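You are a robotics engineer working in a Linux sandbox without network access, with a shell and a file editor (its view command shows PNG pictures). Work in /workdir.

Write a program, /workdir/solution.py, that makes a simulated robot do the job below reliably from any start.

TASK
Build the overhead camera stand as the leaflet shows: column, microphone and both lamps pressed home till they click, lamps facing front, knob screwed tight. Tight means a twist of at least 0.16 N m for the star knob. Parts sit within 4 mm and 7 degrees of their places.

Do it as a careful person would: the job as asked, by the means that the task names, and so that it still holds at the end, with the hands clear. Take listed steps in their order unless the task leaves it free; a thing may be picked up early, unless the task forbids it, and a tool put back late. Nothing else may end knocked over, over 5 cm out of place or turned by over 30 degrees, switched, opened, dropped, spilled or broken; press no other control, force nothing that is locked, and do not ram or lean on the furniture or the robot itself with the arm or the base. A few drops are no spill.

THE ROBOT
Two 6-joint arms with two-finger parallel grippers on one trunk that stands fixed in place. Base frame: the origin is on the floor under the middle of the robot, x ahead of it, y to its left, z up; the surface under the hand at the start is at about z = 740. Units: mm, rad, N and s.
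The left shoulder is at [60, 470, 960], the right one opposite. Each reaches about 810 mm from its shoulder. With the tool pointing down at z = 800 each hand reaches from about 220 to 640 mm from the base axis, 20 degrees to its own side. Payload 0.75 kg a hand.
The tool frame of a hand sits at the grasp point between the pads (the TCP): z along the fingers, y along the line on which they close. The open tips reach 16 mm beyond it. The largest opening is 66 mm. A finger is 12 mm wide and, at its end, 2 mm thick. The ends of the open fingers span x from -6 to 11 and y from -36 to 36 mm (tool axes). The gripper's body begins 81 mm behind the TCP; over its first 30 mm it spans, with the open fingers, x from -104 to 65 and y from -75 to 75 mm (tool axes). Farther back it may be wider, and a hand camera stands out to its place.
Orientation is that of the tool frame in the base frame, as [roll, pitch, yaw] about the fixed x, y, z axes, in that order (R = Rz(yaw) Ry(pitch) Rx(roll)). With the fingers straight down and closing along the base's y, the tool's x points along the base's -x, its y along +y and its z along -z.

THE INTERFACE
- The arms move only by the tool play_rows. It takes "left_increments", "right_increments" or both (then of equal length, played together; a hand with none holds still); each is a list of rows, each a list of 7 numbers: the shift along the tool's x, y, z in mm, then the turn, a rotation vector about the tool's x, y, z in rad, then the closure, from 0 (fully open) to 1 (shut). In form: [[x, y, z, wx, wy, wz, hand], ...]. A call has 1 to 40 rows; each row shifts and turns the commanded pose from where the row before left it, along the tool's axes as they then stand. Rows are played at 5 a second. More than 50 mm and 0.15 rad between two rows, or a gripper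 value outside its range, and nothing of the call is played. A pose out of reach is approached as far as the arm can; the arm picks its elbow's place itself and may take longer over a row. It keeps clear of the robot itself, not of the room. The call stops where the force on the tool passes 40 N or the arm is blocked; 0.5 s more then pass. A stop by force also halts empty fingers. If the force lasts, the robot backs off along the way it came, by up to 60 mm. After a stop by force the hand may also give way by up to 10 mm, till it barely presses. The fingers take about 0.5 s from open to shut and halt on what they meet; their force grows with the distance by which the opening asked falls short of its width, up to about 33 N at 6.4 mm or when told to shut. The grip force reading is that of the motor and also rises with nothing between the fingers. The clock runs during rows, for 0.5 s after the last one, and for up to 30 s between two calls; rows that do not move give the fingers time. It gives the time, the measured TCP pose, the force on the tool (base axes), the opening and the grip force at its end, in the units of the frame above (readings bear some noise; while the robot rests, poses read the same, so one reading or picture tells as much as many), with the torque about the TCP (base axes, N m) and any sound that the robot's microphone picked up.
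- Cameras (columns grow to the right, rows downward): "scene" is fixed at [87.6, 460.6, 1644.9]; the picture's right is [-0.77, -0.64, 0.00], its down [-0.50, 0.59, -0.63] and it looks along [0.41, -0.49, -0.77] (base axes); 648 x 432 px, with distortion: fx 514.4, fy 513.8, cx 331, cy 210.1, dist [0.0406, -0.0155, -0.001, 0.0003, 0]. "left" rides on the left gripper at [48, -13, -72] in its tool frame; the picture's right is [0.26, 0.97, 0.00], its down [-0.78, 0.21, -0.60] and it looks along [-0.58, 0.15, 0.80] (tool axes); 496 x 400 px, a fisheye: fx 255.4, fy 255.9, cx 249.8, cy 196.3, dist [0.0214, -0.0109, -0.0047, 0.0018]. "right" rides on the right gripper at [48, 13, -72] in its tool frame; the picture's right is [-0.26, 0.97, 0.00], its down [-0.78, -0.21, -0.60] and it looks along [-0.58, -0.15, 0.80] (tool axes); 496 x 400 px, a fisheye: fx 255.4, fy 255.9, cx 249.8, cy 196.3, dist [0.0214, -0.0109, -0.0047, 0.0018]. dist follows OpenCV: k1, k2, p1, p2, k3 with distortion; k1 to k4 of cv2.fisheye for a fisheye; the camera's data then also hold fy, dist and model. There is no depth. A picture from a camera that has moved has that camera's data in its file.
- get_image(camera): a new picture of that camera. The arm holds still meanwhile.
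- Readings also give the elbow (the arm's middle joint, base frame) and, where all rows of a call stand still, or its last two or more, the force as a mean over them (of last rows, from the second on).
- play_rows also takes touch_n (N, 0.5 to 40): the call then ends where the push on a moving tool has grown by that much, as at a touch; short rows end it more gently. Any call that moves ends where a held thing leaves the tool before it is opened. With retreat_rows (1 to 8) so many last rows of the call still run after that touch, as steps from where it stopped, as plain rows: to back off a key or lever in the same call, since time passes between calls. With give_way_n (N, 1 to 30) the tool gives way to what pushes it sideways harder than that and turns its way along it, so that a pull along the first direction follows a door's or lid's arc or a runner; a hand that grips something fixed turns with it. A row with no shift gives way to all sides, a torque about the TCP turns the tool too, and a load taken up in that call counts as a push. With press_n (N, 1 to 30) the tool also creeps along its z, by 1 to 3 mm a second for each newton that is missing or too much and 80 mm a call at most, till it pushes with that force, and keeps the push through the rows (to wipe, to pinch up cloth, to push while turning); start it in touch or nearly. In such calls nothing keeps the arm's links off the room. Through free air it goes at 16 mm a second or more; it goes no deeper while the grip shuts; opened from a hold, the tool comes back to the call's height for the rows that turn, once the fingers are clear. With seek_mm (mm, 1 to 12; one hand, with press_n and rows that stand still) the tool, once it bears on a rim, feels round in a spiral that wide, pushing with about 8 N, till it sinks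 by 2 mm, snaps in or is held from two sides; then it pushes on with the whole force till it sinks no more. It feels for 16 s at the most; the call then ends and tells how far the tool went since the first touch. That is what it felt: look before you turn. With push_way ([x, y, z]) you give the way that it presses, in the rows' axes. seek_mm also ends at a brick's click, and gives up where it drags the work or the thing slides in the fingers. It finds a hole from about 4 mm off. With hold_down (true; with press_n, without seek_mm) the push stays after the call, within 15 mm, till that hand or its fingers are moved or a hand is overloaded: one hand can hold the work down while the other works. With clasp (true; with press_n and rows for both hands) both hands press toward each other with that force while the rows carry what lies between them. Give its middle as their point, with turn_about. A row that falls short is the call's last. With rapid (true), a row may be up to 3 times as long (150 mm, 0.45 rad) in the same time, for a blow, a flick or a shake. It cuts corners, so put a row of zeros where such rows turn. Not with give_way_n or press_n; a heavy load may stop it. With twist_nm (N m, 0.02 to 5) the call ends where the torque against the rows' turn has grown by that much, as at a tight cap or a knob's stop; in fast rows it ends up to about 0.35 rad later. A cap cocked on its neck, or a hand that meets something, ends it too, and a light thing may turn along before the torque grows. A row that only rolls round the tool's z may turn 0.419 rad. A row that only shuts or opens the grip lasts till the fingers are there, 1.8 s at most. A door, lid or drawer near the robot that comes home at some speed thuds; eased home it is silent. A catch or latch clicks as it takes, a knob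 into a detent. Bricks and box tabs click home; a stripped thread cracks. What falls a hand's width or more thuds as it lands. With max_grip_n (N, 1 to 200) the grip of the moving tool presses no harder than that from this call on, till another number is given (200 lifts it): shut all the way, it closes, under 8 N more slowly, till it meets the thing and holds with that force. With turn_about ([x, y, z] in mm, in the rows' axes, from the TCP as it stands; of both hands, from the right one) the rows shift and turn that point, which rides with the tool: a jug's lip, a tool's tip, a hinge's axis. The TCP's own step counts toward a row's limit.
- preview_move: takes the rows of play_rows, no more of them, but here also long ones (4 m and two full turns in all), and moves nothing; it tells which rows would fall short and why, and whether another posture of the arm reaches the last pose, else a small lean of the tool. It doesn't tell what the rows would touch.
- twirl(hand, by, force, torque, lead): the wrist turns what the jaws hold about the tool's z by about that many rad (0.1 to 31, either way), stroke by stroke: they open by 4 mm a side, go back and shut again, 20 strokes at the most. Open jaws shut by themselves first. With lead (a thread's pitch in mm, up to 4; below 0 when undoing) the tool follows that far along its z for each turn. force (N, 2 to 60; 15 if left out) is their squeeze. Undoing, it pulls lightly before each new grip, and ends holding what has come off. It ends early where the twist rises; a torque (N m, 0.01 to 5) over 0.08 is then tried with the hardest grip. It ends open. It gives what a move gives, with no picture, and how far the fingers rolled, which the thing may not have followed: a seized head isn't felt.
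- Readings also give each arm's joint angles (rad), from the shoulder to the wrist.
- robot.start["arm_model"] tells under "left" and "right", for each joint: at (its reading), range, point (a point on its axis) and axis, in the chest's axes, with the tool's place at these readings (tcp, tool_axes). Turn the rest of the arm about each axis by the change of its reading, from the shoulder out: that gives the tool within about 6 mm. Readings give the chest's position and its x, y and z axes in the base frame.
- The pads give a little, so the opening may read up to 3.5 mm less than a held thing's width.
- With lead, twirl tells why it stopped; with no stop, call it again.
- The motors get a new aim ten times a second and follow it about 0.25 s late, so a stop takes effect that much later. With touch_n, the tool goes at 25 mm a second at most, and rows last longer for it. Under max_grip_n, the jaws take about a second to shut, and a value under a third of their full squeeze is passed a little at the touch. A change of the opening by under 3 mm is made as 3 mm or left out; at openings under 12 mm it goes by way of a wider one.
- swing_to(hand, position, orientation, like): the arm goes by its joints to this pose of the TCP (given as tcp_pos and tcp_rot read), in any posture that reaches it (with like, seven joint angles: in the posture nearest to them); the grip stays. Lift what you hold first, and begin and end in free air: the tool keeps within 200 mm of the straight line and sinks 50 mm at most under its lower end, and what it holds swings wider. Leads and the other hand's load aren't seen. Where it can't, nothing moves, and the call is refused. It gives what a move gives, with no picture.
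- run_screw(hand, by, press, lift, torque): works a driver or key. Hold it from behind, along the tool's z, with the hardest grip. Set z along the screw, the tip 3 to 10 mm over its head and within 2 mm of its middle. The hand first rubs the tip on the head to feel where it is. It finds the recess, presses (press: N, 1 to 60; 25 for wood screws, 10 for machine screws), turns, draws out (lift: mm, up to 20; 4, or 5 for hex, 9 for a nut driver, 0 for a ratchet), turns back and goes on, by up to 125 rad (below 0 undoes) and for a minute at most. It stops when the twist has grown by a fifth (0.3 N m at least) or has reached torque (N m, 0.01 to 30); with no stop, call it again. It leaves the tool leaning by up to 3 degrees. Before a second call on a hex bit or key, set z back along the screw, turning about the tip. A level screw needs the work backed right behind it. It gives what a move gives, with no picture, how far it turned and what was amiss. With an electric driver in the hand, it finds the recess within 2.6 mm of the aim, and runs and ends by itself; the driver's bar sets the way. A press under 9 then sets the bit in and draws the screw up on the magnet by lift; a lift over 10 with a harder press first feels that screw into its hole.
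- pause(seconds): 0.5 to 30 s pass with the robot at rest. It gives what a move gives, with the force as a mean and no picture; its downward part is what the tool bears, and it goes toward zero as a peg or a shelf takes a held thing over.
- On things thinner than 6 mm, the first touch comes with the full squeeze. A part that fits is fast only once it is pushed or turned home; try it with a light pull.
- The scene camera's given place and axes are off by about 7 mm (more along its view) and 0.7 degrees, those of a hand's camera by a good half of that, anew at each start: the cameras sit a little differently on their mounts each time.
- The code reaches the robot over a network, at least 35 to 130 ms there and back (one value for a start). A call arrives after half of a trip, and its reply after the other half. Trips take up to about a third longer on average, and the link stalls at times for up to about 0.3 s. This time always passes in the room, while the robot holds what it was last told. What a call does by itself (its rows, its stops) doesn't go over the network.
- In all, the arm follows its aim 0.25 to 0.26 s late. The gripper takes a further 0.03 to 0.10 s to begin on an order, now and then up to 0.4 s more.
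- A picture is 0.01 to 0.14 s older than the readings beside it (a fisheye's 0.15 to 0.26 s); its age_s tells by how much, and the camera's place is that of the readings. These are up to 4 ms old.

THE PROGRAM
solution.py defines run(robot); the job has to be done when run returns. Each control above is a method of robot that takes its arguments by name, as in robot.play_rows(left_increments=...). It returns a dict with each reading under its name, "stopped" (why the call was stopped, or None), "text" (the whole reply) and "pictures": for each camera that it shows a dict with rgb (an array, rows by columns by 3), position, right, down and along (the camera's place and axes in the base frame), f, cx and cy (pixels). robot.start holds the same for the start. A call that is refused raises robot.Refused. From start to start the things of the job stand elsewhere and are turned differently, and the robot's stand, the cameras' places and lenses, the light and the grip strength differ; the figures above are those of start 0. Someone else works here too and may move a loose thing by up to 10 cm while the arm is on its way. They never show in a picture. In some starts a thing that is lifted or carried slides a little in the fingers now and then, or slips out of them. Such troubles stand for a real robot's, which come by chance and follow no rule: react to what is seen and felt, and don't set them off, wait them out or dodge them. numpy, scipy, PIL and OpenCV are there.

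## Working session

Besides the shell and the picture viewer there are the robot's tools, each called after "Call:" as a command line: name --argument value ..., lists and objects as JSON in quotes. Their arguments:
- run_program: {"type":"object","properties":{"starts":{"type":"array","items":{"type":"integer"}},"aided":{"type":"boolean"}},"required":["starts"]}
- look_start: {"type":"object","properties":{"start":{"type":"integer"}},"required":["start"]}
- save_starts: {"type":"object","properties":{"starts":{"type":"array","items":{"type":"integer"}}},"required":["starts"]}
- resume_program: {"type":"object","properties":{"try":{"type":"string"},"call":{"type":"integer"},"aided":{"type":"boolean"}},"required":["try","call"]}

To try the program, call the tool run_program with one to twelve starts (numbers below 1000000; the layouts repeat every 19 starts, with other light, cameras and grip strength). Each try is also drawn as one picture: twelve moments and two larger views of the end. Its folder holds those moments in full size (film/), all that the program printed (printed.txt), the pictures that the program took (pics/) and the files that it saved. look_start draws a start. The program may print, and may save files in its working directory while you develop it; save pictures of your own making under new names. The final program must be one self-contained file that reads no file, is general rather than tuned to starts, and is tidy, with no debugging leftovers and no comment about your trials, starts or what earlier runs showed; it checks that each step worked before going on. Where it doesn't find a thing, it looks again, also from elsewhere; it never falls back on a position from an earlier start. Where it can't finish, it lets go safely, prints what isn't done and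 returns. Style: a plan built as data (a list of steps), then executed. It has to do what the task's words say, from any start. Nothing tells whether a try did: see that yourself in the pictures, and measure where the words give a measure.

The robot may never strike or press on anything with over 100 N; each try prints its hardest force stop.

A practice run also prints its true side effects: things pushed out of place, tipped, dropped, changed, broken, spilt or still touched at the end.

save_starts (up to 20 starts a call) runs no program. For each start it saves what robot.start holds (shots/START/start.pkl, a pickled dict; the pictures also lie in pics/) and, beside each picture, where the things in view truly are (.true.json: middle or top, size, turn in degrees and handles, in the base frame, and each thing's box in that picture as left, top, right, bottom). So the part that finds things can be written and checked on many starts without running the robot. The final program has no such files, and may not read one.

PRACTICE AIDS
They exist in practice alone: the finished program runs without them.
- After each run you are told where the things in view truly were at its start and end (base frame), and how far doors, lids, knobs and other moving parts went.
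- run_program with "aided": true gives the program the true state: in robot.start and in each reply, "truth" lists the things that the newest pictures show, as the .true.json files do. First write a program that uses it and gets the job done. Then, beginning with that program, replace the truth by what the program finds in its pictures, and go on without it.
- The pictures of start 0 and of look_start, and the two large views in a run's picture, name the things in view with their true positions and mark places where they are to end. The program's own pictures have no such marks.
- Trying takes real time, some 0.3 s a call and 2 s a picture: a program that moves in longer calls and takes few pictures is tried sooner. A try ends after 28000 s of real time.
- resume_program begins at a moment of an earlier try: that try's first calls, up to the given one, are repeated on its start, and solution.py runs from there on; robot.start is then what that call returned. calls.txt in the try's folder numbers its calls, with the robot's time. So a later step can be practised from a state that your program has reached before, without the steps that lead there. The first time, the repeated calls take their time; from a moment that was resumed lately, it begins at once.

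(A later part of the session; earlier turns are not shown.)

```bash
cd /workdir && cat src/d_view.py src/e_parts.py
```

```text
# ---------------------------------------------------------------- pictures
GREYS = ('metal', 'white')


class View:
    """One picture, its lens, and the camera's pose as far as it is known."""

    def __init__(self, picture):
        self.rgb = np.asarray(picture['rgb'])
        self.height, self.width = self.rgb.shape[:2]
        self.focal = np.array([picture['f'], picture.get('fy', picture['f'])], float)
        self.centre = np.array([picture['cx'], picture['cy']], float)
        self.dist = np.array(picture.get('dist', np.zeros(5)), float)
        self.fisheye = picture.get('model') == 'fisheye'
        axes = np.array([picture[k] for k in ('right', 'down', 'along')], float).T
        self.T = pose(picture['position'], Rotation.from_matrix(axes).as_matrix())
        self.smooth = cv2.GaussianBlur(self.rgb.astype(np.float32), (0, 0), 0.7)
        self.free = np.zeros((self.height, self.width), np.uint8)
        self.free[3:-3, 3:-3] = 1
        if self.fisheye:
            v, u = np.indices(self.free.shape)
            self.free[np.hypot(u - self.centre[0], v - self.centre[1]) > 1.03 * self.focal[0]] = 0

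    def pixels(self, points):
        """Pixels of points in the outer frame."""
        x = (np.asarray(points, float) - self.T[:3, 3]) @ self.T[:3, :3]
        k = self.dist
        if self.fisheye:
            r = np.maximum(np.hypot(x[..., 0], x[..., 1]), 1e-9)
            t = np.minimum(np.arctan2(r, x[..., 2]), 1.6)
            s = t * t
            xy = x[..., :2] * (t * (1 + s * (k[0] + s * (k[1] + s * (k[2] + s * k[3])))) / r)[..., None]
        else:
            a, b = np.moveaxis(np.clip(x[..., :2] / np.maximum(x[..., 2:], 1e-3), -1.2, 1.2), -1, 0)
            s = a * a + b * b
            g = 1 + s * (k[0] + s * (k[1] + s * k[4]))
            xy = np.stack([a * g + 2 * k[2] * a * b + k[3] * (s + 2 * a * a),
                           b * g + k[2] * (s + 2 * b * b) + 2 * k[3] * a * b], -1)
        return xy * self.focal + self.centre

    def rays(self, pixels):
        xy = (np.asarray(pixels, float).reshape(-1, 2) - self.centre) / self.focal
        k = self.dist
        if self.fisheye:
            r = np.maximum(np.linalg.norm(xy, axis=1), 1e-9)
            t = r
            for _ in range(4):
                s = t * t
                t = r / (1 + s * (k[0] + s * (k[1] + s * (k[2] + s * k[3]))))
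            x = np.c_[xy * (np.sin(t) / r)[:, None], np.cos(t)]
        else:
            x = unit(np.c_[cv2.undistortPoints(xy[:, None], np.eye(3), k)[:, 0], np.ones(len(xy))])
        return x @ self.T[:3, :3].T

    def on_level(self, pixels, z):
        d = self.rays(pixels)
        return self.T[:3, 3] + d * ((z - self.T[2, 3]) / np.minimum(d[:, 2], -1e-3))[:, None]

    def at(self, image, uv):
        """An image's values at these pixels, zero outside."""
        u, v = np.rint(uv[..., 0]).astype(int), np.rint(uv[..., 1]).astype(int)
        inside = (u >= 0) & (u < self.width) & (v >= 0) & (v < self.height)
        values = image[np.clip(v, 0, self.height - 1), np.clip(u, 0, self.width - 1)]
        return values * (inside if values.ndim == inside.ndim else inside[..., None])

    def sort_colours(self, cast=None):
        """Rate each pixel for each paint, against the table's grey. Gives the camera's colour cast."""
        log = np.log(self.smooth + 2)
        uv = np.mgrid[0:self.width:6, 0:self.height:6].reshape(2, -1).T
        spots = self.at(log, uv[(self.at(self.free, uv) > 0) & (self.rays(uv)[:, 2] < -0.25)])
        spots = spots if len(spots) > 50 else log[self.free > 0]
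        spots = spots[spots[:, 1] > np.percentile(spots[:, 1], 88) - 0.42]
        if cast is None:
            tint = spots - spots[:, 1:2]
            cast = np.median(tint[tint[:, 2] > np.percentile(tint[:, 2], 45)], axis=0)
        log -= np.float32(cast + np.median(spots[:, 1]))
        a, b, light = log[..., 0] - log[..., 1], log[..., 2] - log[..., 1], log[..., 1]
        hue, vivid = np.degrees(np.arctan2(-b, a)), np.hypot(a, b)
        warm = ramp(0.5 * a - 0.85 * b, 0.10, 0.17)
        grey = ramp(vivid, 0.3, 0.2) * (1 - warm)
        plain = np.clip(np.dstack([400 * a, 400 * b, 200 * light])[::3, ::3] + 128, 0, 255).astype(np.uint8)
        odd = cv2.absdiff(plain, cv2.medianBlur(plain, 31)).max(2)
        paints = dict(wood=warm * ramp(vivid, 0.62, 0.48) * ramp(hue, 30, 42) * ramp(light, -0.9, -0.6),
                      yellow=ramp(vivid, 0.42, 0.6) * ramp(np.abs(hue - 78), 19, 13),
                      orange=ramp(vivid, 0.34, 0.5) * ramp(np.abs(hue - 44), 19, 13),
                      red=ramp(vivid, 0.25, 0.45) * ramp(np.abs(hue - 6), 24, 15),
                      teal=ramp(-a, 0.12, 0.3) * ramp(np.abs(b), 0.32, 0.2),
                      dark=ramp(light, -0.25, -0.5) * ramp(vivid, 0.55, 0.4),
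                      metal=np.maximum(grey, 0.35 * ramp(vivid, 0.4, 0.3)) * ramp(light, -0.95, -0.6),
                      white=np.maximum(grey, 0.35 * ramp(vivid, 0.4, 0.3)) * ramp(light, -0.7, -0.35),
                      light=ramp(light, -0.75, -0.4),
                      odd=cv2.resize(ramp(odd, 8, 24), (self.width, self.height)))
        self.paints = {name: (255 * rating).astype(np.uint8) for name, rating in paints.items()}
        return cast

    def silhouette(self):
        """A copy that shows only the wood, without the gaps that the parts leave in it."""
        view = copy(self)
        wood = cv2.morphologyEx(self.paints['wood'] * self.free, cv2.MORPH_OPEN, disc(5))
        wood = cv2.morphologyEx(wood, cv2.MORPH_CLOSE, disc(45))
        view.smooth = cv2.GaussianBlur(np.dstack([wood] * 3).astype(np.float32), (0, 0), 1.2)
        view.paints = dict(self.paints, wood=wood)
        return view

    def border(self, solid, T):
        """The outline, in pixels, of the box round a solid."""
        corners = carry(T, list(product(*zip(solid.lo, solid.hi))))
        if (carry(inv(self.T), corners)[:, 2] < 3).any():
            return None
        share = np.linspace(0, 1, 5)[:, None]
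        points = np.vstack([a + share * (b - a) for a, b in rim(corners, self.T)])
        return np.rint(self.pixels(points)).astype(np.int32)

    def unexplained(self, paint, bodies):
        """The pixels of a paint that stand out and belong to none of these bodies."""
        rating = self.paints[paint].copy()
        if paint in GREYS:
            rating = cv2.multiply(rating, self.paints['odd'], scale=1 / 255)
        alike = GREYS if paint in GREYS else (paint,)
        for shape, T in bodies:
            for solid in shape.solids:
                border = self.border(solid, T) if solid.paint in alike else None
                if border is not None:
                    cv2.fillPoly(rating, [border], 0)
                    cv2.polylines(rating, [border], True, 0, 3)
        return rating

    def colours(self, shape, T, others):
        """How well the picture's colours bear out a shape, from 0 to 1."""
        uv = self.pixels(carry(T, shape.corners))
        lo, hi = uv.min(0), uv.max(0)
        lo, hi = np.maximum(lo - 0.15 * (hi - lo), 0), np.minimum(hi + 0.15 * (hi - lo), self.free.shape[::-1])
        uv = np.mgrid[lo[0]:hi[0]:28j, lo[1]:hi[1]:28j].reshape(2, -1).T
        uv = uv[self.at(self.free, uv) > 0]
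        eye, rays = self.T[:3, 3], self.rays(uv)
        depth = shape.hit(carry(inv(T), eye), rays @ T[:3, :3])
        inside = np.isfinite(depth.min(0))
        shown = inside & ~self.hidden(eye + rays * np.minimum(depth.min(0), 1e4)[:, None], others)
        agree, count = 0.0, 0.0
        for i, solid in enumerate(shape.solids):
            if solid.paint:
                own = uv[shown & (depth.argmin(0) == i)]
                agree, count = agree + self.at(self.paints[solid.paint], own).sum() / 255, count + len(own)
        paint = shape.solids[0].paint
        spill = 0 if paint in GREYS else self.at(self.unexplained(paint, others), uv[~inside]).sum() / 255
        return float(agree / max(count, 1)), float(spill / max(count, 1))

    def hidden(self, points, bodies, slack=1.2):
        """Which points lie behind one of the bodies, given as (shape, pose)."""
        eye = self.T[:3, 3]
        rays = points - eye
        reach = 1 - slack / np.linalg.norm(rays, axis=1)
        out = np.zeros(len(points), bool)
        for shape, T in bodies:
            if shape.solids and len(points):
                out |= shape.hit(carry(inv(T), eye), rays @ T[:3, :3]).min(0) < reach
        return out

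    def in_line(self, shape, T, bodies):
        """Those of the bodies that may stand between the camera and a shape."""
        def cone(shape, T):
            sight = carry(T, shape.bounds.mean(0)) - self.T[:3, 3]
            return unit(sight), np.arcsin(shape.size / 2 / norm(sight)) if norm(sight) > shape.size / 2 else np.pi
        if not shape.solids:
            return []
        sight, width = cone(shape, T)
        return [body for body in bodies for other, extra in [cone(*body)]
                if np.arccos(np.clip(sight @ other, -1, 1)) < width + extra]

    def marks(self, shape, T, others=(), spacing=3.5):
        """The points of a shape's lines that this picture shows."""
        rows = shape.outline(carry(inv(T), self.T[:3, 3]))
        index = np.nonzero(rows[:, 9] > 0)[0]
        rows = rows[index]
        X = carry(T, rows[:, :3])
        uv = self.pixels(X)
        step = self.pixels(X + 0.5 * rows[:, 3:6] @ T[:3, :3].T) - uv
        pitch = 2 * np.linalg.norm(step, axis=1) * shape.pitch
        stride = np.clip(np.rint(spacing / np.maximum(pitch, 0.1)), 1, 8).astype(int)
        keep = index % stride == 0
        keep[keep] = ~self.hidden(carry(T, rows[keep, 6:9]), [(shape, T)])
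        whole = (rows[keep, 9] * stride[keep]).sum()
        keep &= self.at(self.free, uv) > 0
        keep[keep] = ~self.hidden(X[keep], others)
        X, uv, normal = X[keep], uv[keep], unit(step[keep])[:, ::-1] * [-1, 1]
        pull = np.stack([((self.pixels(X + 0.01 * e) - uv) * normal).sum(1) * 100 for e in np.eye(3)], 1)
        return SimpleNamespace(uv=uv, normal=normal, weight=rows[keep, 9], line=rows[keep, 10].astype(int),
                               share=(rows[keep, 9] * stride[keep]).sum() / max(whole, 1e-6),
                               scale=np.linalg.norm(pull, axis=1), pull=np.c_[pull, np.cross(X - T[:3, 3], pull)])

    def edges(self, marks, reach):
        """Offsets along each mark's normal, and how strong an edge lies at each."""
        d = np.arange(-reach - 1, reach + 1.01, 0.5)
        spots = (marks.uv[:, None] + d[None, :, None] * marks.normal[:, None]).astype(np.float32)
        along = (marks.normal[:, None, ::-1] * [1, -1]).astype(np.float32)
        colour = sum(cv2.remap(self.smooth, spots + s * along, None, cv2.INTER_LINEAR,
                               borderMode=cv2.BORDER_REPLICATE) for s in (-1.2, 0, 1.2)) / 3
        slope = (colour[:, 2:] - colour[:, :-2]) / np.sqrt(colour[:, 1:-1].mean(2, keepdims=True) + 12)
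        total, count = slope.copy(), np.ones(len(slope))
        same = (marks.line[1:] == marks.line[:-1]) & (np.linalg.norm(np.diff(marks.uv, axis=0), axis=1) < 9)
        total[1:] += slope[:-1] * same[:, None, None]
        total[:-1] += slope[1:] * same[:, None, None]
        count[1:] += same
        count[:-1] += same
        slope = total / count[:, None, None]
        grey = slope.mean(2, keepdims=True)
        strength = np.sqrt(grey[..., 0] ** 2 + 2.0 * ((slope - grey) ** 2).mean(2))
        strength *= self.at(self.free, spots[:, 1:-1])
        a, b, c = strength[:, :-2], strength[:, 1:-1], strength[:, 2:]
        peak = (b > a) & (b >= c) & (a > 0) & (c > 0)
        return d[2:-2] + peak * 0.25 * (a - c) / np.minimum(a - 2 * b + c, -1e-6), peak * b

    def match(self, marks, width):
        """For each mark the offset of the likeliest edge, and how clear that edge is (0 to 1)."""
        d, strength = self.edges(marks, np.ceil(2.2 * width + 1))
        clear = clearness(strength)
        best = np.argmax(clear * strength ** 0.3 * np.exp(-0.5 * (d / width) ** 2), axis=1)
        rows = np.arange(len(d))
        return d[rows, best], clear[rows, best]

    def scan(self, marks, cover, rng):
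        """Of the nudges that a covariance allows, the one that lays most marks on edges."""
        width = np.sqrt(((marks.pull @ cover) * marks.pull).sum(1)).mean()
        reach = np.ceil(min(3 * width + 3, 45))
        clear = clearness(self.edges(marks, reach)[1], 0.45).astype(np.float32)
        stiff = np.linalg.inv(cover)
        mean, rows = np.zeros(6), np.arange(len(clear))
        for blur in np.geomspace(max(1.0, width / 3), 0.8, 3):
            near = cv2.dilate(clear, np.ones((1, 2 * int(blur) + 1), np.uint8))
            near = cv2.blur(cv2.dilate(near, np.ones((1, 3), np.uint8)), (2 * int(blur) + 3, 1))
            near[:, [0, -1]] = near.mean(1, keepdims=True)
            tries = mean + rng.standard_normal((500, 6)) @ np.linalg.cholesky(cover).T
            tries[0] = mean
            at = np.clip(np.rint(2 * (tries @ marks.pull.T + reach)).astype(int), 0, near.shape[1] - 1)
            score = near[rows, at] @ marks.weight / marks.weight.sum() - 0.004 * ((tries @ stiff) * tries).sum(1)
            best = tries[np.argsort(-score)[:20]]
            mean, cover = best[0], np.cov(best.T) + 0.02 * cover
        return mean

    def align(self, shape, start, cover, others=(), guess=None, seed=0):
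        """Fit a shape to the picture's edges, from a pose known to within a covariance."""
        rng, stiff = np.random.default_rng(seed), np.linalg.inv(cover)
        T, search = start, cover
        if guess is not None:
            near = spread(3 + shape.size / 60, 50, 30, min(12, 900 / shape.size))
            T, search = guess, np.linalg.inv(stiff + np.diag(near ** -2.0))
        others = self.in_line(shape, T, others)
        for width in (0, 0, 1.8, 1.2, 1.0):
            marks = self.marks(shape, T, others)
            if len(marks.uv) < 8:
                return None
            if not width:
                if np.sqrt(((marks.pull @ search) * marks.pull).sum(1)).mean() > 1.2:
                    T, search = nudged(T, self.scan(marks, search, rng)), search / 9
                continue
            grain = 0.55 + 0.16 * marks.scale
            offset, clear = self.match(marks, width * np.median(grain) / 0.8)
            trust = marks.weight * clear / grain ** 2 / (1 + 0.25 * np.bincount(marks.line)[marks.line])
            step, drift = np.zeros(6), gap(T, start)
            for _ in range(4):
                miss = (offset - marks.pull @ step) / grain
                weighted = marks.pull.T * trust / (1 + (miss / width) ** 2) ** 2
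                knowledge = 2 * weighted @ marks.pull
                step = np.linalg.solve(knowledge + stiff, 2 * weighted @ offset - stiff @ drift)
            T = nudged(T, step)
        hit = clear * np.exp(-0.5 * ((offset - marks.pull @ step) / grain) ** 2)
        drift = gap(T, start)
        edges = float(hit @ marks.weight / marks.weight.sum())
        agree, spill = self.colours(shape, T, others) if shape.solids else (1.0, 0.0)
        return SimpleNamespace(T=T, knowledge=knowledge, edges=edges, agree=agree, spill=spill,
                               score=edges * agree, share=marks.share, count=float(marks.weight.sum()),
                               surprise=float(np.sqrt(drift @ stiff @ drift)))


def ramp(x, zero, one):
    return np.clip((np.float32(x) - zero) / (one - zero), 0, 1)


def disc(size):
    return cv2.getStructuringElement(cv2.MORPH_ELLIPSE, (size, size))


def rim(points, camera):
    """The pairs of points between which the outline of their hull runs, seen from a camera."""
    x = carry(inv(camera), points)
    flat_view = (x[:, :2] / np.maximum(x[:, 2:], 2)).astype(np.float32)
    hull = points[cv2.convexHull(flat_view, returnPoints=False)[:, 0]]
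    return list(zip(hull, np.roll(hull, -1, axis=0)))


def clearness(strength, faint=0.2):
    return strength ** 2 / (strength ** 2 + faint ** 2)


# ---------------------------------------------------------------- the kit
# Every part has z up from its foot and its front toward -y, as it sits in the finished stand.
TABLE, BOARD = 740.0, 18.0


def kit_shapes():
    kit = {name: Shape() for name in ('base', 'battery', 'column', 'short spacer', 'long spacer', 'lamp bar',
                                      'lamp', 'boom', 'knob', 'counterweight', 'microphone', 'camera')}
    kit['board'] = Shape(3.0)
    kit['board'].box(0, 0, 250, 250, 0, BOARD, 'wood', foot=0.5)
    s = kit['base']
    s.box(0, 0, 160, 140, 0, 16, 'dark', fillet=5.5, foot=0.5)
    s.box(0, 20, 39.6, 39.6, 16, 52, 'dark', hole=(20.6, 20.6, 18))
    s.box(50, -45, 54, 31, 16, 33, 'dark', hole=(48, 25, 18))
    kit['battery'].box(0, 0, 44, 22, 0, 75, 'teal', fillet=4)
    kit['column'].box(0, 0, 20, 20, 0, 146, 'metal')
    kit['column'].drum(0, 0, 3.8, 146, 160, 'metal', side=0.5, top=0.5)
    kit['short spacer'].box(0, 0, 29.6, 29.6, 0, 22, 'orange', hole=(21, 21, -1))
    kit['long spacer'].box(0, 0, 29.6, 29.6, 0, 40, 'dark', hole=(21, 21, -1))
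    s = kit['lamp bar']
    s.box(0, 0, 194, 36, 0, 12, 'metal')
    s.box(0, 0, 31, 31, 12, 26, 'metal', hole=(22.6, 22.6, -1))
    for x in (-78, 78):
        s.box(x, 0, 9, 9, 12, 20, 'metal', weight=0.6)
    kit['lamp'].box(0, 0, 36, 28, 0, 36, 'dark', fillet=2)
    kit['lamp'].patch((-15.3, -14, 5.2), (15.3, -14, 32.6), 'light')
    s = kit['boom']
    s.box(0, -4, 36, 166, 0, 12, 'metal')
    s.box(0, 0, 31, 31, 12, 26, 'metal', hole=(22.6, 22.6, -1))
    s.drum(0, 59.5, 4.8, 12, 29.5, 'metal')
    s.drum(0, -55.3, 3.6, 12, 20, 'metal')
    s.box(0, -113, 70, 52, 0, 16, 'dark', hole=(64.6, 46.6, 4))
    s.ring(11.7, -113, 4, 12.8, 1, -1)
    s = kit['knob']
    s.drum(0, 0, 17.2, 14, 27, 'red', fillet=2.5)
    s.drum(0, 0, 16.1, 0, 3.7, 'dark')
    s.drum(0, 0, 8, 3.7, 14, 'dark', top=0, foot=0)
    kit['counterweight'].drum(0, 0, 17.9, 0, 24, 'yellow', bore=5.0)
    kit['microphone'].drum(0, 0, 7.7, 0, 26.3, 'dark', top=0)
    kit['microphone'].ball(34.3, 11.2, 'metal')
    s = kit['camera']
    s.box(0, 0, 60, 42, 0, 28, 'white', fillet=3)
    s.patch((-26.2, -15.9, 28), (14.2, 15.9, 28), None)
    s.drum(12, 0, 11, -11, 0, 'dark', top=0)
    for y in (-11.5, 0, 11.5):
        s.drum(21.8, y, 3.3, 27, 28.1, 'red' if y > 0 else None, foot=0, side=0)
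    return kit


SHAPES = kit_shapes()

# For each kind: how many times it looks the same in a full turn (0 if round), and the ways
# in which it can lie, each as a turn from upright about its own x or y.
UPRIGHT, ON_BACK, ON_FRONT, ON_SIDE, OTHER_SIDE, INVERTED = (EX, 0), (EX, -90), (EX, 90), (EY, 90), (EY, -90), (EY, 180)
HABITS = {
    'board': (4, [UPRIGHT]),
    'base': (1, [UPRIGHT]),
    'boom': (1, [UPRIGHT, INVERTED, ON_SIDE, OTHER_SIDE]),
    'lamp bar': (2, [UPRIGHT, INVERTED, ON_BACK]),
    'camera': (1, [UPRIGHT, INVERTED, ON_BACK, ON_FRONT, ON_SIDE, OTHER_SIDE]),
    'battery': (2, [UPRIGHT, ON_BACK, ON_SIDE]),
    'knob': (0, [UPRIGHT, INVERTED, ON_BACK]),
    'counterweight': (0, [UPRIGHT, ON_BACK, (EX, 40)]),
    'short spacer': (4, [UPRIGHT, ON_BACK]),
    'column': (4, [UPRIGHT, ON_BACK]),
    'lamp': (1, [UPRIGHT, ON_BACK, ON_FRONT]),
    'long spacer': (4, [UPRIGHT, ON_BACK]),
    'microphone': (0, [UPRIGHT, (EX, 85)]),
}

# The parts in the order in which they are looked for: kind, board, and the nest that the board has for it.
NESTS = {
    'boom': ('boom', 'right', (-80, 36, 26)),
    'lamp bar': ('lamp bar', 'left', (0, 5, 26)),
    'camera': ('camera', 'right', (60, -75, 18)),
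    'column': ('column', 'left', (-70, 85, 4)),
    'left lamp': ('lamp', 'left', (-45, -75, 18)),
    'right lamp': ('lamp', 'left', (45, -75, 18)),
    'battery': ('battery', 'right', (70, 85, 4)),
    'knob': ('knob', 'right', (0, -5, 18)),
    'counterweight': ('counterweight', 'right', (0, 85, 18)),
    'short spacer': ('short spacer', 'left', (70, 85, 18)),
    'long spacer': ('long spacer', 'left', (0, 85, 18)),
    'microphone': ('microphone', 'right', (75, 5, 18)),
}

# Where a part is gripped, best first: the axes along which the fingers may close ('r' for any way across a
# round part), its width there, and the middle of the grip.
GRIPS = {
    'base': [('xy', 39.6, (0, 20, 36)), ('y', 31, (50, -45, 30))],
    'battery': [('y', 22, (0, 0, 56)), ('x', 44, (0, 0, 56))],
    'column': [('xy', 20, (0, 0, 100)), ('xy', 20, (0, 0, 125))],
    'short spacer': [('xy', 29.6, (0, 0, 12)), ('xy', 29.6, (0, 0, 15))],
    'long spacer': [('xy', 29.6, (0, 0, 26)), ('xy', 29.6, (0, 0, 31))],
    'lamp bar': [('y', 36, (0, 0, 7)), ('x', 31, (0, 0, 22))],
    'boom': [('x', 36, (0, 0, 7)), ('y', 31, (0, 0, 22))],
    'lamp': [('x', 36, (0, 0, 22)), ('y', 28, (0, 0, 22))],
    'knob': [('r', 33.5, (0, 0, 20))],
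    'counterweight': [('r', 35.8, (0, 0, 13)), ('r', 35.8, (0, 0, 16))],
    'microphone': [('r', 15.4, (0, 0, 12)), ('r', 22.4, (0, 0, 34.3))],
    'camera': [('y', 42, (0, 0, 23.5)), ('y', 42, (0, 0, 15))],
}
GROUND = ('board', 'base')
REVERSIBLE = ('battery', 'short spacer', 'long spacer', 'counterweight')


def twins(kind):
    """The turns about its upright axis that leave a part looking the same."""
    fold = HABITS[kind][0] or 24
    return [flat(0, 0, 0, 360 * i / fold) for i in range(fold)]


def stances(kind):
    """The poses in which a part can lie on the plane z = 0, with its middle over the origin."""
    shape, poses = SHAPES[kind], []
    for axis, degrees in HABITS[kind][1]:
        T = pose(R=turn(axis, degrees))
        foot = carry(T, shape.skin)[:, 2].min() if degrees else 0.0
        poses.append(shifted(T, -carry(T, shape.bounds.mean(0)) * [1, 1, 0] - foot * EZ))
    return poses


# ---------------------------------------------------------------- the gripper
PAD, TIP = np.array([3.0, 0, 9]), np.array([3.0, 0, 16])


@lru_cache(64)
def hand_points(opening, outward):
    """Points on the hand, in the tool's axes."""
    fingers = [(x, side * (opening / 2 + y), 16 - d) for d in (0, 4, 9, 15, 22, 30, 39, 49, 60, 71, 83, 95)
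               for x in np.linspace(-2.5 - min(0.36 * d, 29.5), 8.5 + min(0.28 * d, 18.5), 3)
               for y in np.linspace(0, 2 + min(0.42 * d, 36), 3) for side in (-1, 1)]
    blocks = [((-32, -75, -100), (22, 75, -81), 9), ((-38, -35, -225), (30, 35, -100), 16),
              ((-104, -26, -140), (-35, 26, -93), 12), ((38, -13 * outward - 12, -92), (65, -13 * outward + 12, -66), 10)]
    return np.vstack([fingers, *[Solid('box', lo, hi).skin(pitch) for lo, hi, pitch in blocks]])


def finger_pieces(opening):
    """Corner points of the convex pieces that make up both fingers, in the tool's axes."""
    heel = [(-32.5, 8.5, -68.5), (-12.4, 35.4, -68.5)]
    wedge = [(x, y, 16) for x in (-1.8, 7.9) for y in (0.1, 1.6)] + [(18.5, 24.8, -37), (15.9, 4.8, -28.8)]
    bulge = [(16.6 + 10 * np.cos(a), y, -49.4 + 10 * np.sin(a)) for a in np.arange(12) * np.pi / 6 for y in (7.8, 26.4)]
    carriage = list(product((-32, 20), (6, 45), (-66, -80)))
    return [(np.array(piece) + [0, opening / 2, 0]) * [1, side, 1]
            for piece in (wedge + heel, bulge + heel, bulge + carriage) for side in (-1, 1)]


def fingers_shape(opening, camera):
    """The outline of the fingers' pointed ends."""
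    shape = Shape(1.5)
    for piece in finger_pieces(opening)[:2]:
        for a, b in rim(piece, camera):
            low, high = sorted((a, b), key=lambda p: p[2])
            if high[2] > 0:
                low = high + (low - high) * min(1.0, 42 / max(high[2] - low[2], 1))
                sight = unit(camera[:3, 3] - high)
                shape.line(low, high, sight, sight)
    return shape


def mask_fingers(view):
    tool = view.T @ inv(view.arm.mount)
    mask = np.zeros_like(view.free)
    share = np.linspace(0, 1, 8)[:, None]
    for piece in finger_pieces(view.opening):
        border = np.vstack([a + share * (b - a) for a, b in rim(piece, view.arm.mount)])
        cv2.fillPoly(mask, [np.rint(view.pixels(carry(tool, border))).astype(np.int32)], 1)
    view.free[cv2.dilate(mask, disc(9)) > 0] = 0
```

```bash
cd /workdir && cat src/f_world.py src/g_plan.py
```

```text
# ---------------------------------------------------------------- what is known of the bench
class Thing:
    """A part or a board. Its pose is kept relative to what carries it: a hand, a part, or nothing.
    A part that is built in has a home on its carrier, and some play there."""

    def __init__(self, name, kind=None):
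        self.name, self.kind = name, kind or name
        self.shape = SHAPES[self.kind]
        self.parent, self.local, self.pivot = None, None, np.zeros(3)
        self.home, self.play, self.place = None, None, np.array([450.0, 0, TABLE])

    @property
    def known(self):
        return self.local is not None and (not isinstance(self.parent, Thing) or self.parent.known)

    @property
    def seated(self):
        return self.home is not None

    @property
    def root(self):
        return self.parent.root if isinstance(self.parent, Thing) else self

    @property
    def T(self):
        return self.local if self.parent is None else self.parent.T @ self.local

    @property
    def middle(self):
        return carry(self.T, self.shape.bounds.mean(0))


class Belief:
    """A Kalman filter over the arms' joint errors, the cameras' mounts and the things' poses."""

    def __init__(self, arms, things):
        self.arms, self.things = arms, things
        keys = [*arms, *[(arm, 'mount') for arm in arms], *things]
        self.slot = {key: slice(6 * i, 6 * i + 6) for i, key in enumerate(keys)}
        self.P = np.eye(6 * len(keys))
        for arm in arms:
            self.forget(arm, np.full(6, 0.035))
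            self.forget((arm, 'mount'), spread(4.5, 4.5, 0.35, 0.35))

    def forget(self, key, sigma):
        i = self.slot[key]
        self.P[i, :], self.P[:, i] = 0, 0
        self.doubt(key, sigma)

    def doubt(self, key, sigma, pivot=None):
        """Add to the uncertainty; a pivot is the point of a thing about which it may have turned."""
        M = np.diag(sigma) if pivot is None else lever(-key.local[:3, :3] @ pivot) * sigma
        self.P[self.slot[key], self.slot[key]] += M @ M.T

    def put(self, thing, T, sigma, parent=None):
        thing.parent, thing.local = parent, T if parent is None else inv(parent.T) @ T
        self.forget(thing, sigma)

    def bodies(self, *without):
        return [(t.shape, t.T) for t in self.things if t.known and t not in without]

    def aim(self, view):
        view.T = view.arm.chain(view.q + view.arm.offset)[0] @ view.arm.mount

    def effect(self, view, thing, origin):
        """How errors in the state show as a nudge of a thing (or the fingers) in front of a camera."""
        A = np.zeros((6, len(self.P)))
        tool, J = view.arm.chain(view.q + view.arm.offset)[:2]
        A[:, self.slot[view.arm, 'mount']] = -lever(origin - view.T[:3, 3]) @ np.kron(np.eye(2), tool[:3, :3])
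        while isinstance(thing, Thing):
            axes = np.eye(3) if thing.parent is None else thing.parent.T[:3, :3]
            A[:, self.slot[thing]] = lever(origin - thing.T[:3, 3]) @ np.kron(np.eye(2), axes)
            thing = thing.parent
        if thing is not view.arm:
            A[:, self.slot[view.arm]] = -lever(origin - tool[:3, 3]) @ J
        return A

    def cover(self, view, thing):
        A = self.effect(view, thing, thing.T[:3, 3])
        return A @ self.P @ A.T

    def learn(self, view, thing, fit):
        """Take in a fit of a thing, or of an arm's own fingers."""
        seen = inv(view.T) @ fit.T
        A = self.effect(view, thing, fit.T[:3, 3])
        cover = A @ self.P @ A.T
        gain = self.P @ A.T @ np.linalg.inv(cover)
        for _ in range(2):
            change = gain @ gap(view.T @ seen, thing.T)
            for arm in self.arms:
                arm.offset = arm.offset + change[self.slot[arm]]
                arm.mount = nudged(arm.mount, change[self.slot[arm, 'mount']])
            for t in self.things:
                if t.local is not None:
                    t.local = nudged(t.local, change[self.slot[t]])
            self.aim(view)
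        self.P -= gain @ (cover - np.linalg.inv(np.linalg.inv(cover) + fit.knowledge)) @ gain.T
        self.P = (self.P + self.P.T) / 2

    def snapshot(self):
        return (self.P.copy(), [(a.offset, a.mount) for a in self.arms], [(t.parent, t.local) for t in self.things])

    def restore(self, snapshot):
        self.P = snapshot[0].copy()
        for arm, state in zip(self.arms, snapshot[1]):
            arm.offset, arm.mount = state
        for t, state in zip(self.things, snapshot[2]):
            t.parent, t.local = state

    def fit(self, view, thing, guess=None):
        """The best fit of a thing in a picture; the less is known, the more tries it gets."""
        self.aim(view)
        cover, others, best = self.cover(view, thing), self.bodies(thing), None
        tries = 1 + int(min(np.sqrt(np.trace(cover[:3, :3])) / 5, 7 if thing.kind == 'board' else 2))
        for seed in range(tries):
            fit = view.align(thing.shape, thing.T, cover, others, best.T if best and seed % 2 else guess, seed)
            if fit and (fit.share > 0.2 or fit.count > 40):
                best = max(best or fit, fit, key=lambda f: f.score / (1 + f.spill))
            if best and (best.edges > 0.85 or best.score < 0.15):
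                break
        return best

    def see(self, view, thing, guess=None, least=0.3):
        """Fit a thing in a picture and, if it is plainly there, learn from the fit."""
        fit = self.fit(view, thing, guess)
        if fit is not None:
            sharp = fit.edges > 0.7 and fit.agree > least / 2
            fit.good = fit.surprise < 6 and (sharp or fit.score > least and fit.edges > 0.4)
            if fit.good:
                self.learn(view, thing, fit)
        return fit

    def floor(self, points):
        """The height of the table, board or base plate under each point."""
        z = np.full(len(points), TABLE)
        for t in self.things:
            if t.kind in GROUND and t.known:
                plate = t.shape.solids[0]
                z[(np.abs(carry(inv(t.T), points)[:, :2]) < plate.half[:2]).all(1)] = TABLE + plate.hi[2]
        return z

    def guesses(self, thing, views, centre, radius, lying, count):
        """Poses near a place at which the pictures have a thing's colours."""
        cell, size = 4.0, thing.shape.size
        axes = [np.arange(max(c - radius, lo) - size / 2, min(c + radius, hi) + size / 2, cell)
                for c, lo, hi in zip(centre, (190, -680), (780, 680))]
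        grid = np.stack([*np.meshgrid(*axes, indexing='ij'), np.zeros([len(a) for a in axes])], -1)
        level = thing.kind in GROUND
        grid[..., 2] = TABLE if level else self.floor(grid.reshape(-1, 3)).reshape(grid.shape[:2])
        core, pad = thing.shape.core(90 if level else 40), int(size / 2 / cell) + 2
        others = self.bodies(thing, *[t for t in self.things if t.root is thing])
        for view in views:
            self.aim(view)
        ratings = {paint: [view.unexplained(paint, others) for view in views] for paint in {p for _, p in core}}
        layers = {}

        def layer(paint, height):
            if (paint, height) not in layers:
                total, seen = 0.02 * 255 * 0.3, 0.02
                for view, rating in zip(views, ratings[paint]):
                    uv = view.pixels(grid + height * EZ).astype(np.float32)
                    free = cv2.remap(view.free, uv, None, cv2.INTER_NEAREST)
                    total, seen = total + cv2.remap(rating, uv, None, cv2.INTER_LINEAR) * free, seen + free
                layers[paint, height] = np.pad(np.float32(total / seen / 255), pad)
            return layers[paint, height]

        found, fold = [], HABITS[thing.kind][0]
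        for number, stance in enumerate(stances(thing.kind)):
            if lying != (number > 0):
                continue
            period = 360 if number else 360 / fold if fold else 1
            for yaw in np.arange(0, period, 20 if size < 100 else 5):
                T = flat(0, 0, 0, yaw) @ stance
                score = np.zeros(grid.shape[:2], np.float32)
                for point, paint in core:
                    x, y, z = carry(T, point)
                    i, j = pad + round(x / cell), pad + round(y / cell)
                    score += layer(paint, 7 * int(z / 7) + 3)[i:i + score.shape[0], j:j + score.shape[1]]
                score = cv2.GaussianBlur(score, (0, 0), 0.8) / len(core)
                for _ in range(2):
                    i, j = np.unravel_index(score.argmax(), score.shape)
                    found.append((score[i, j], number, yaw, period, shifted(T, grid[i, j])))
                    score[max(i - 7, 0):i + 8, max(j - 7, 0):j + 8] = 0
        kept = []
        for score, number, yaw, period, T in sorted(found, key=lambda f: -f[0]):
            if score > 0.25 and not any(n == number and abs(wrap(yaw - y, period)) < min(25, 2500 / size)
                                        and apart(T, other)[0] < 25 for n, y, other in kept):
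                kept.append((number, yaw, T))
        return [T for _, _, T in kept[:count]]

    def weigh(self, thing, views, guess, parent, sigma):
        """Take a thing to be near a guessed pose, or in a place on its parent, and rate that by the pictures."""
        if parent is None:
            level = thing.kind in GROUND
            tilt = 0.1 if level else 1.5 if tilt_of(guess) < 1 else 6
            sigma = spread(25, 0.3 if level else 8, tilt, min(25, 1500 / thing.shape.size))
        self.put(thing, guess, sigma, parent)
        for view in views:
            self.aim(view)
        shown = [(v.marks(thing.shape, guess, self.bodies(thing)), v) for v in views]
        shown = sorted([(m.weight.sum() * m.share, v) for m, v in shown if m.share > 0.25], key=lambda s: -s[0])
        total, count, shares = 0.0, 1e-6, 0.0
        for i, (_, view) in enumerate(shown[:3]):
            fit = self.see(view, thing, None if i or parent else guess, least=0.15)
            if fit is not None:
                total += fit.count * fit.score / (1 + fit.spill)
                count, shares = count + fit.count, shares + fit.share
                if total / count < 0.2:
                    break
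        return total / count * min(1.0, 0.55 + 0.55 * shares)

    def choose(self, thing, views, guesses, least, parent=None, sigma=None):
        """Settle on the best of some guesses, if the pictures bear it out. Gives its rating, or else 0."""
        before, best, after = self.snapshot(), 0.0, None
        for guess in guesses:
            score = self.weigh(thing, views, guess, parent, sigma) - 0.03 * (tilt_of(guess) > 10)
            if score > max(best + 0.015, least):
                best, after = score, self.snapshot()
            self.restore(before)
            if best > 0.68:
                break
        self.restore(after or before)
        return best

    def find(self, thing, views, centre, radius):
        """Search the pictures for a thing near a place."""
        upright, lying = (self.guesses(thing, views, centre, radius, *way) for way in ((False, 5), (True, 12)))
        return self.choose(thing, views, upright + lying, 0.33)


# ---------------------------------------------------------------- planning
STAND_OFF, LIFT, BERTH, WRIST_REACH = 45.0, 32.0, 28.0, 588.0
LEAFLET_SLOPE = 0.4


def backed(T, distance):
    """Tool poses drawn back along the fingers."""
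    return T @ pose((0, 0, -distance))


def raised(T, height):
    return pose((0, 0, height)) @ T


def strain(arm, *poses):
    """How awkward the worst of some tool poses is for an arm; inf where one is out of reach."""
    costs = []
    for T in poses:
        q = arm.solve(T)
        room, lean = arm.room(q), np.arccos(np.clip(-T[..., 2, 2], -1, 1))
        cost = 1.6 * lean ** 2 + 1.5 * ramp(room, 0.3, 0) ** 2 + 0.1 * q[..., 5] ** 2 + 0.1 * q[..., 3] ** 2
        costs.append(np.where(room < 0, np.inf, cost + 0.8 * np.maximum(T[..., 2, 0], 0)))
    return np.max(costs, axis=0)


def paced(arm, path, step):
    """Joint angles spread along a path, so that the tool starts and ends gently."""
    places = np.array([arm.chain(q)[0][:3, 3] for q in path])
    lengths = np.maximum(np.abs(np.diff(path, axis=0)).max(1) / 0.1,
                         np.linalg.norm(np.diff(places, axis=0), axis=1) / step)
    way = np.r_[0, np.cumsum(lengths + 1e-6)]
    count = int(1.15 * way[-1] + 2 * min(way[-1], 1)) + 1
    shares = (1 - np.cos(np.arange(1, count + 1) * np.pi / count)) / 2
    return np.stack([np.interp(shares * way[-1], way, joint) for joint in path.T], 1)


def crowding(room):
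    """The cost of having only so much room."""
    return np.inf if room < 1.5 else float(2.5 * ramp(room, 10, 1.5) ** 2)


def holds(kind, T):
    """The ways of gripping a part that lies at T, each with the tool's pose in the part's axes."""
    up, found = T[2, :3], []
    for rank, (axes, width, centre) in enumerate(GRIPS[kind]):
        if axes != 'r':
            across = [sign * {'x': EX, 'y': EY}[axis] for axis in axes for sign in (-1, 1)]
        elif abs(up[2]) > 0.97:
            across = [twin[:3, 0] for twin in twins(kind)]
        else:
            across = [turn(EZ, roll) @ unit(np.cross(EZ, up)) * sign for roll in (0, -15, 15, -30, 30) for sign in (-1, 1)]
        for y in [y for y in across if abs(y @ up) < 0.72]:
            for lean in np.arange(-64, 65, 8):
                z = turn(y, lean) @ unit((up @ y) * y - up)
                R = np.c_[np.cross(y, z), y, z]
                found.append(SimpleNamespace(tool=pose(centre - R @ PAD, R), width=width, centre=np.array(centre),
                                             round=axes == 'r', cost=0.35 * rank + abs(y @ up)))
    return found


class Planner(Belief):
    """Finds grips and ways that keep the hand clear of what is known to be on the bench."""

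    leaflet = np.inf

    def clearance(self, points, bodies):
        """How far some points keep from the table, the leaflet and these bodies, up to 40 mm."""
        x, y, z = points.T
        ahead = np.maximum(self.leaflet + LEAFLET_SLOPE * (z - TABLE) - x, y - 150)
        least = min(40.0, z.min() - TABLE, ahead.min())
        for shape, T in bodies:
            local = carry(inv(T), points)
            near = ((local > shape.bounds[0] - least) & (local < shape.bounds[1] + least)).all(1)
            if near.any():
                least = min(least, shape.distance(local[near]).min())
        return least

    def room(self, arm, opening, poses, bodies):
        """The hand's clearance in these poses; its body is given a wider berth than its fingers."""
        points = hand_points(round(opening), arm.outward)
        parts = ((points[points[:, 2] > -45], 0.0), (points[points[:, 2] <= -45], 3.0))
        return min(self.clearance(np.vstack([carry(T, part) for T in poses]), bodies) - berth for part, berth in parts)

    def way(self, arm, goal):
        """Joint angles that take the hand, and what it holds, up, across and down to a pose."""
        start, bodies = arm.T, self.bodies(arm.load)
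        points = hand_points(round(arm.width), arm.outward)[::2]
        if arm.load:
            points = np.vstack([points, carry(arm.load.local, arm.load.shape.skin)])

        def climb(T, level):
            poses = np.array([raised(T, h) for h in np.linspace(0, max(level - T[2, 3], 0), 6)])
            wrist = poses[:, :3, 3] - WRIST_TO_TCP * T[:3, 2] - arm.shoulder
            reach = max(WRIST_REACH, norm(wrist[0]))
            over = np.linalg.norm(wrist[:, :2], axis=1) - np.sqrt(np.maximum(reach ** 2 - wrist[:, 2] ** 2, 0))
            poses[:, :2, 3] -= np.maximum(over, 0)[:, None] * unit(wrist[:, :2])
            return np.clip(arm.solve(poses), JOINT_LOW + arm.offset - 0.1, JOINT_HIGH + arm.offset + 0.05)

        def least(path):
            return min(self.clearance(carry(arm.chain(q)[0], points), bodies) for q in path)

        best, low = (-np.inf,), min(start[2, 3], goal[2, 3])
        for level in np.arange(low, max(low + 1, 1130), 25):
            up, down = climb(start, level), climb(goal, level)[::-1]
            across = np.linspace(up[-1], down[0], int(np.abs(down[0] - up[-1]).max() / 0.03) + 3)
            over, ends = least(across), least([*up[1:], *down[:-1]])
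            merit = min(over / BERTH, 1) + min(ends / 6, 1)
            if merit > best[0] + 0.02:
                best = merit, min(over, ends), (up, across, down)
            if over >= BERTH and ends > min(5, least([up[0], down[-1]]) - 1):
                break
        if best[1] < -4:
            raise Trouble('there is no clear way')
        return np.vstack([paced(arm, leg, step) for leg, step in zip(best[2], (20, 26 if arm.load else 34, 20))])

    def viewpoint(self, point, distance, arms, unlike=()):
        """An arm and a pose from which its camera sees a point well, and otherwise than from some poses."""
        turns = np.array([facing(heading, lean) for heading in range(-150, 151, 15) for lean in range(-20, 51, 10)])
        options = []
        for arm, extra in product(arms, (0, 50, 100)):
            sight = arm.mount[:3, 3] + (distance + extra) * unit(np.array([16, 0, 32]) - arm.mount[:3, 3])
            poses = np.array([pose(point - R @ sight, R) for R in turns])
            cost = strain(arm, poses) + extra / 70 + 0.15 * np.abs(arm.solve(poses) - arm.joints).sum(1)
            for T in unlike:
                cost += 3 * ramp(unit(poses[:, :3, 3] - point) @ unit(T[:3, 3] - point), 0.8, 1.0)
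            options += [(c, arm, T) for c, T in zip(cost, poses) if np.isfinite(c)]
        for _, arm, T in sorted(options, key=lambda option: option[0]):
            if self.room(arm, WIDEST, [T], self.bodies()) > 25:
                return arm, T
        return None, None

    def best_pose(self, poses, opening, arms, bodies, rise=0.0):
        """The arm and the pose among some that is easiest to take up, coming from behind or above."""
        options = [(c + 0.03 * np.abs(arm.solve(T) - arm.joints).sum(), arm, T) for arm in arms
                   for c, T in zip(strain(arm, poses, raised(poses, rise)), poses) if np.isfinite(c)]
        best = (np.inf, None, None)
        for cost, arm, T in sorted(options, key=lambda option: option[0])[:150]:
            if cost < best[0]:
                cost += crowding(self.room(arm, opening, [T, raised(T, rise)], bodies))
                best = min(best, (cost, arm, T), key=lambda option: option[0])
        return best[1:]

    def plan_move(self, part, start, seats, rise, falls=(0,), lift=LIFT):
        """The best arm, grip and seat for taking a part from a pose to one of some seats, or None."""
        others, options = self.bodies(part), []
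        flip = pose(2 * part.shape.bounds.mean(0) * EZ, turn(EX, 180))
        for lying in [start, start @ flip][:1 + (part.kind in REVERSIBLE)]:
            ways = holds(part.kind, lying)
            tools = np.array([way.tool for way in ways]).reshape(-1, 4, 4)
            picks, places = lying @ tools, np.array(seats)[:, None] @ tools
            for arm in self.arms:
                q = arm.solve(picks)
                cost = strain(arm, picks, raised(picks, lift), backed(picks, STAND_OFF)) + [way.cost for way in ways]
                cost = cost + 0.03 * np.abs(q - arm.joints).sum(1) + 0.05 * np.abs(arm.solve(places) - q).sum(2)
                cost += 1.3 * strain(arm, places, raised(places, rise), backed(places, 30))
                options += [(cost[i, j], arm, lying, ways[j], seats[i]) for i, j in np.argwhere(np.isfinite(cost))]
        best, at_pick, tried = None, {}, 0
        for cost, arm, lying, way, seat in sorted(options, key=lambda option: option[0]):
            if tried > 300 or best and cost > best.cost:
                break
            if (arm, id(way)) not in at_pick:
                at_pick[arm, id(way)] = self.rate_pick(arm, part, lying, way, others)
            extra, opening = at_pick[arm, id(way)]
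            if cost + extra < (best.cost if best else np.inf):
                tried, T = tried + 1, seat @ way.tool
                cost += extra + self.rate_release(arm, T, way.width, falls, others)[0]
                cost += 1.5 * self.blind(arm, raised(T, rise), raised(seat, rise - 14)[:3, 3], others)
                if cost < (best.cost if best else np.inf):
                    best = SimpleNamespace(cost=cost, arm=arm, lying=lying, hold=way, seat=seat, opening=opening)
        return best

    def blind(self, arm, T, point, bodies):
        """Whether something stands between a hand's camera and a point."""
        eye = carry(T, arm.mount[:3, 3])
        return any(shape.hit(carry(inv(U), eye), [point - eye] @ U[:3, :3]).min() < 0.8 for shape, U in bodies)

    def rate_release(self, arm, T, width, falls, others):
        """What it costs to let a part go at a tool pose, or from one of some heights above it, and that height."""
        best = np.inf, 0.0
        for fall in falls:
            room = self.room(arm, width + 9, [backed(raised(T, fall), d) for d in (0, 15, 30)], others)
            best = min(best, (crowding(room) + fall / 25, fall))
            if room > 9:
                break
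        return best

    def rate_pick(self, arm, part, lying, way, others):
        """What it costs to take a part in some way, and how far to open the fingers for it."""
        shut = carry(way.tool, hand_points(round(way.width + 2), arm.outward))
        if part.shape.distance(shut).min() < 0.2:
            return np.inf, None
        T = lying @ way.tool
        poses = [backed(T, d) for d in (0, 15, 30, STAND_OFF)]
        return min((crowding(self.room(arm, opening, poses, others)) + extra, opening)
                   for opening, extra in ((min(way.width + 16, WIDEST), 0.0), (way.width + 9, 0.4)))

    def spots(self, part):
        """Free places on the table where a part can be put down."""
        left, right = [t.T[:2, 3] for t in self.things if t.kind == 'board']
        front, bodies, spots = min(left[0], right[0]), self.bodies(part), []
        grid = product(np.arange(max(front - 170, 260), front + 200, 20), np.arange(right[1] - 190, left[1] + 190, 20))
        ring = np.array([[0, 0, 0], *[twin[:3, 0] for twin in twins('knob')]]) * part.shape.size / 2
        for spot in sorted((np.array([x, y, TABLE]) for x, y in grid), key=lambda spot: norm(spot - part.middle)):
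            if all(norm(spot - other) > 110 for other in spots) and self.clearance(spot + ring + 41 * EZ, bodies) > 39:
                spots.append(spot)
        return spots[:6]

    def rests(self, part):
        return [flat(*spot, yaw) @ stance for spot in self.spots(part)
                for number, stance in enumerate(stances(part.kind))
                for yaw in (range(0, 360, 45) if number or HABITS[part.kind][0] else [0])]

    def plan_detour(self, part, seats, rise, falls):
        """A first move that puts a part down so that a second can take it to its seat, or None."""
        best = None
        for rest in self.rests(part):
            first = self.plan_move(part, part.T, [rest @ twin for twin in twins(part.kind)], 30)
            if first and (not best or first.cost < best.cost):
                second = self.plan_move(part, first.seat, seats, rise, falls)
                first.cost += second.cost + 0.5 * (tilt_of(rest) > 10) if second else np.inf
                if first.cost < (best.cost if best else np.inf):
                    best = first
        return best

    def plan_rest(self, arm):
        """Where an arm can put down what it holds, upright if it may be."""
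        part = arm.load
        rests = [rest @ twin for rest in self.rests(part) for twin in twins(part.kind)]
        hanging = pose(R=facing(0)) @ part.local
        hanging = raised(hanging, TABLE - carry(hanging, part.shape.skin)[:, 2].min())
        rests = np.array(rests + [shifted(hanging, (*spot[:2], 0)) for spot in self.spots(part)]).reshape(-1, 4, 4)
        poses = rests @ inv(part.local)
        costs = strain(arm, poses, raised(poses, 30)) + 1 - rests[:, 2, 2] + 5 * (np.abs(rests[:, 2, :3]).max(1) < 0.99)
        for i in np.argsort(costs):
            if costs[i] == np.inf:
                break
            if self.rate_release(arm, poses[i], arm.width, (0, 5), self.bodies(part))[0] < np.inf:
                return rests[i]
        raise Trouble(f'there is no place for the {part.name}')
```

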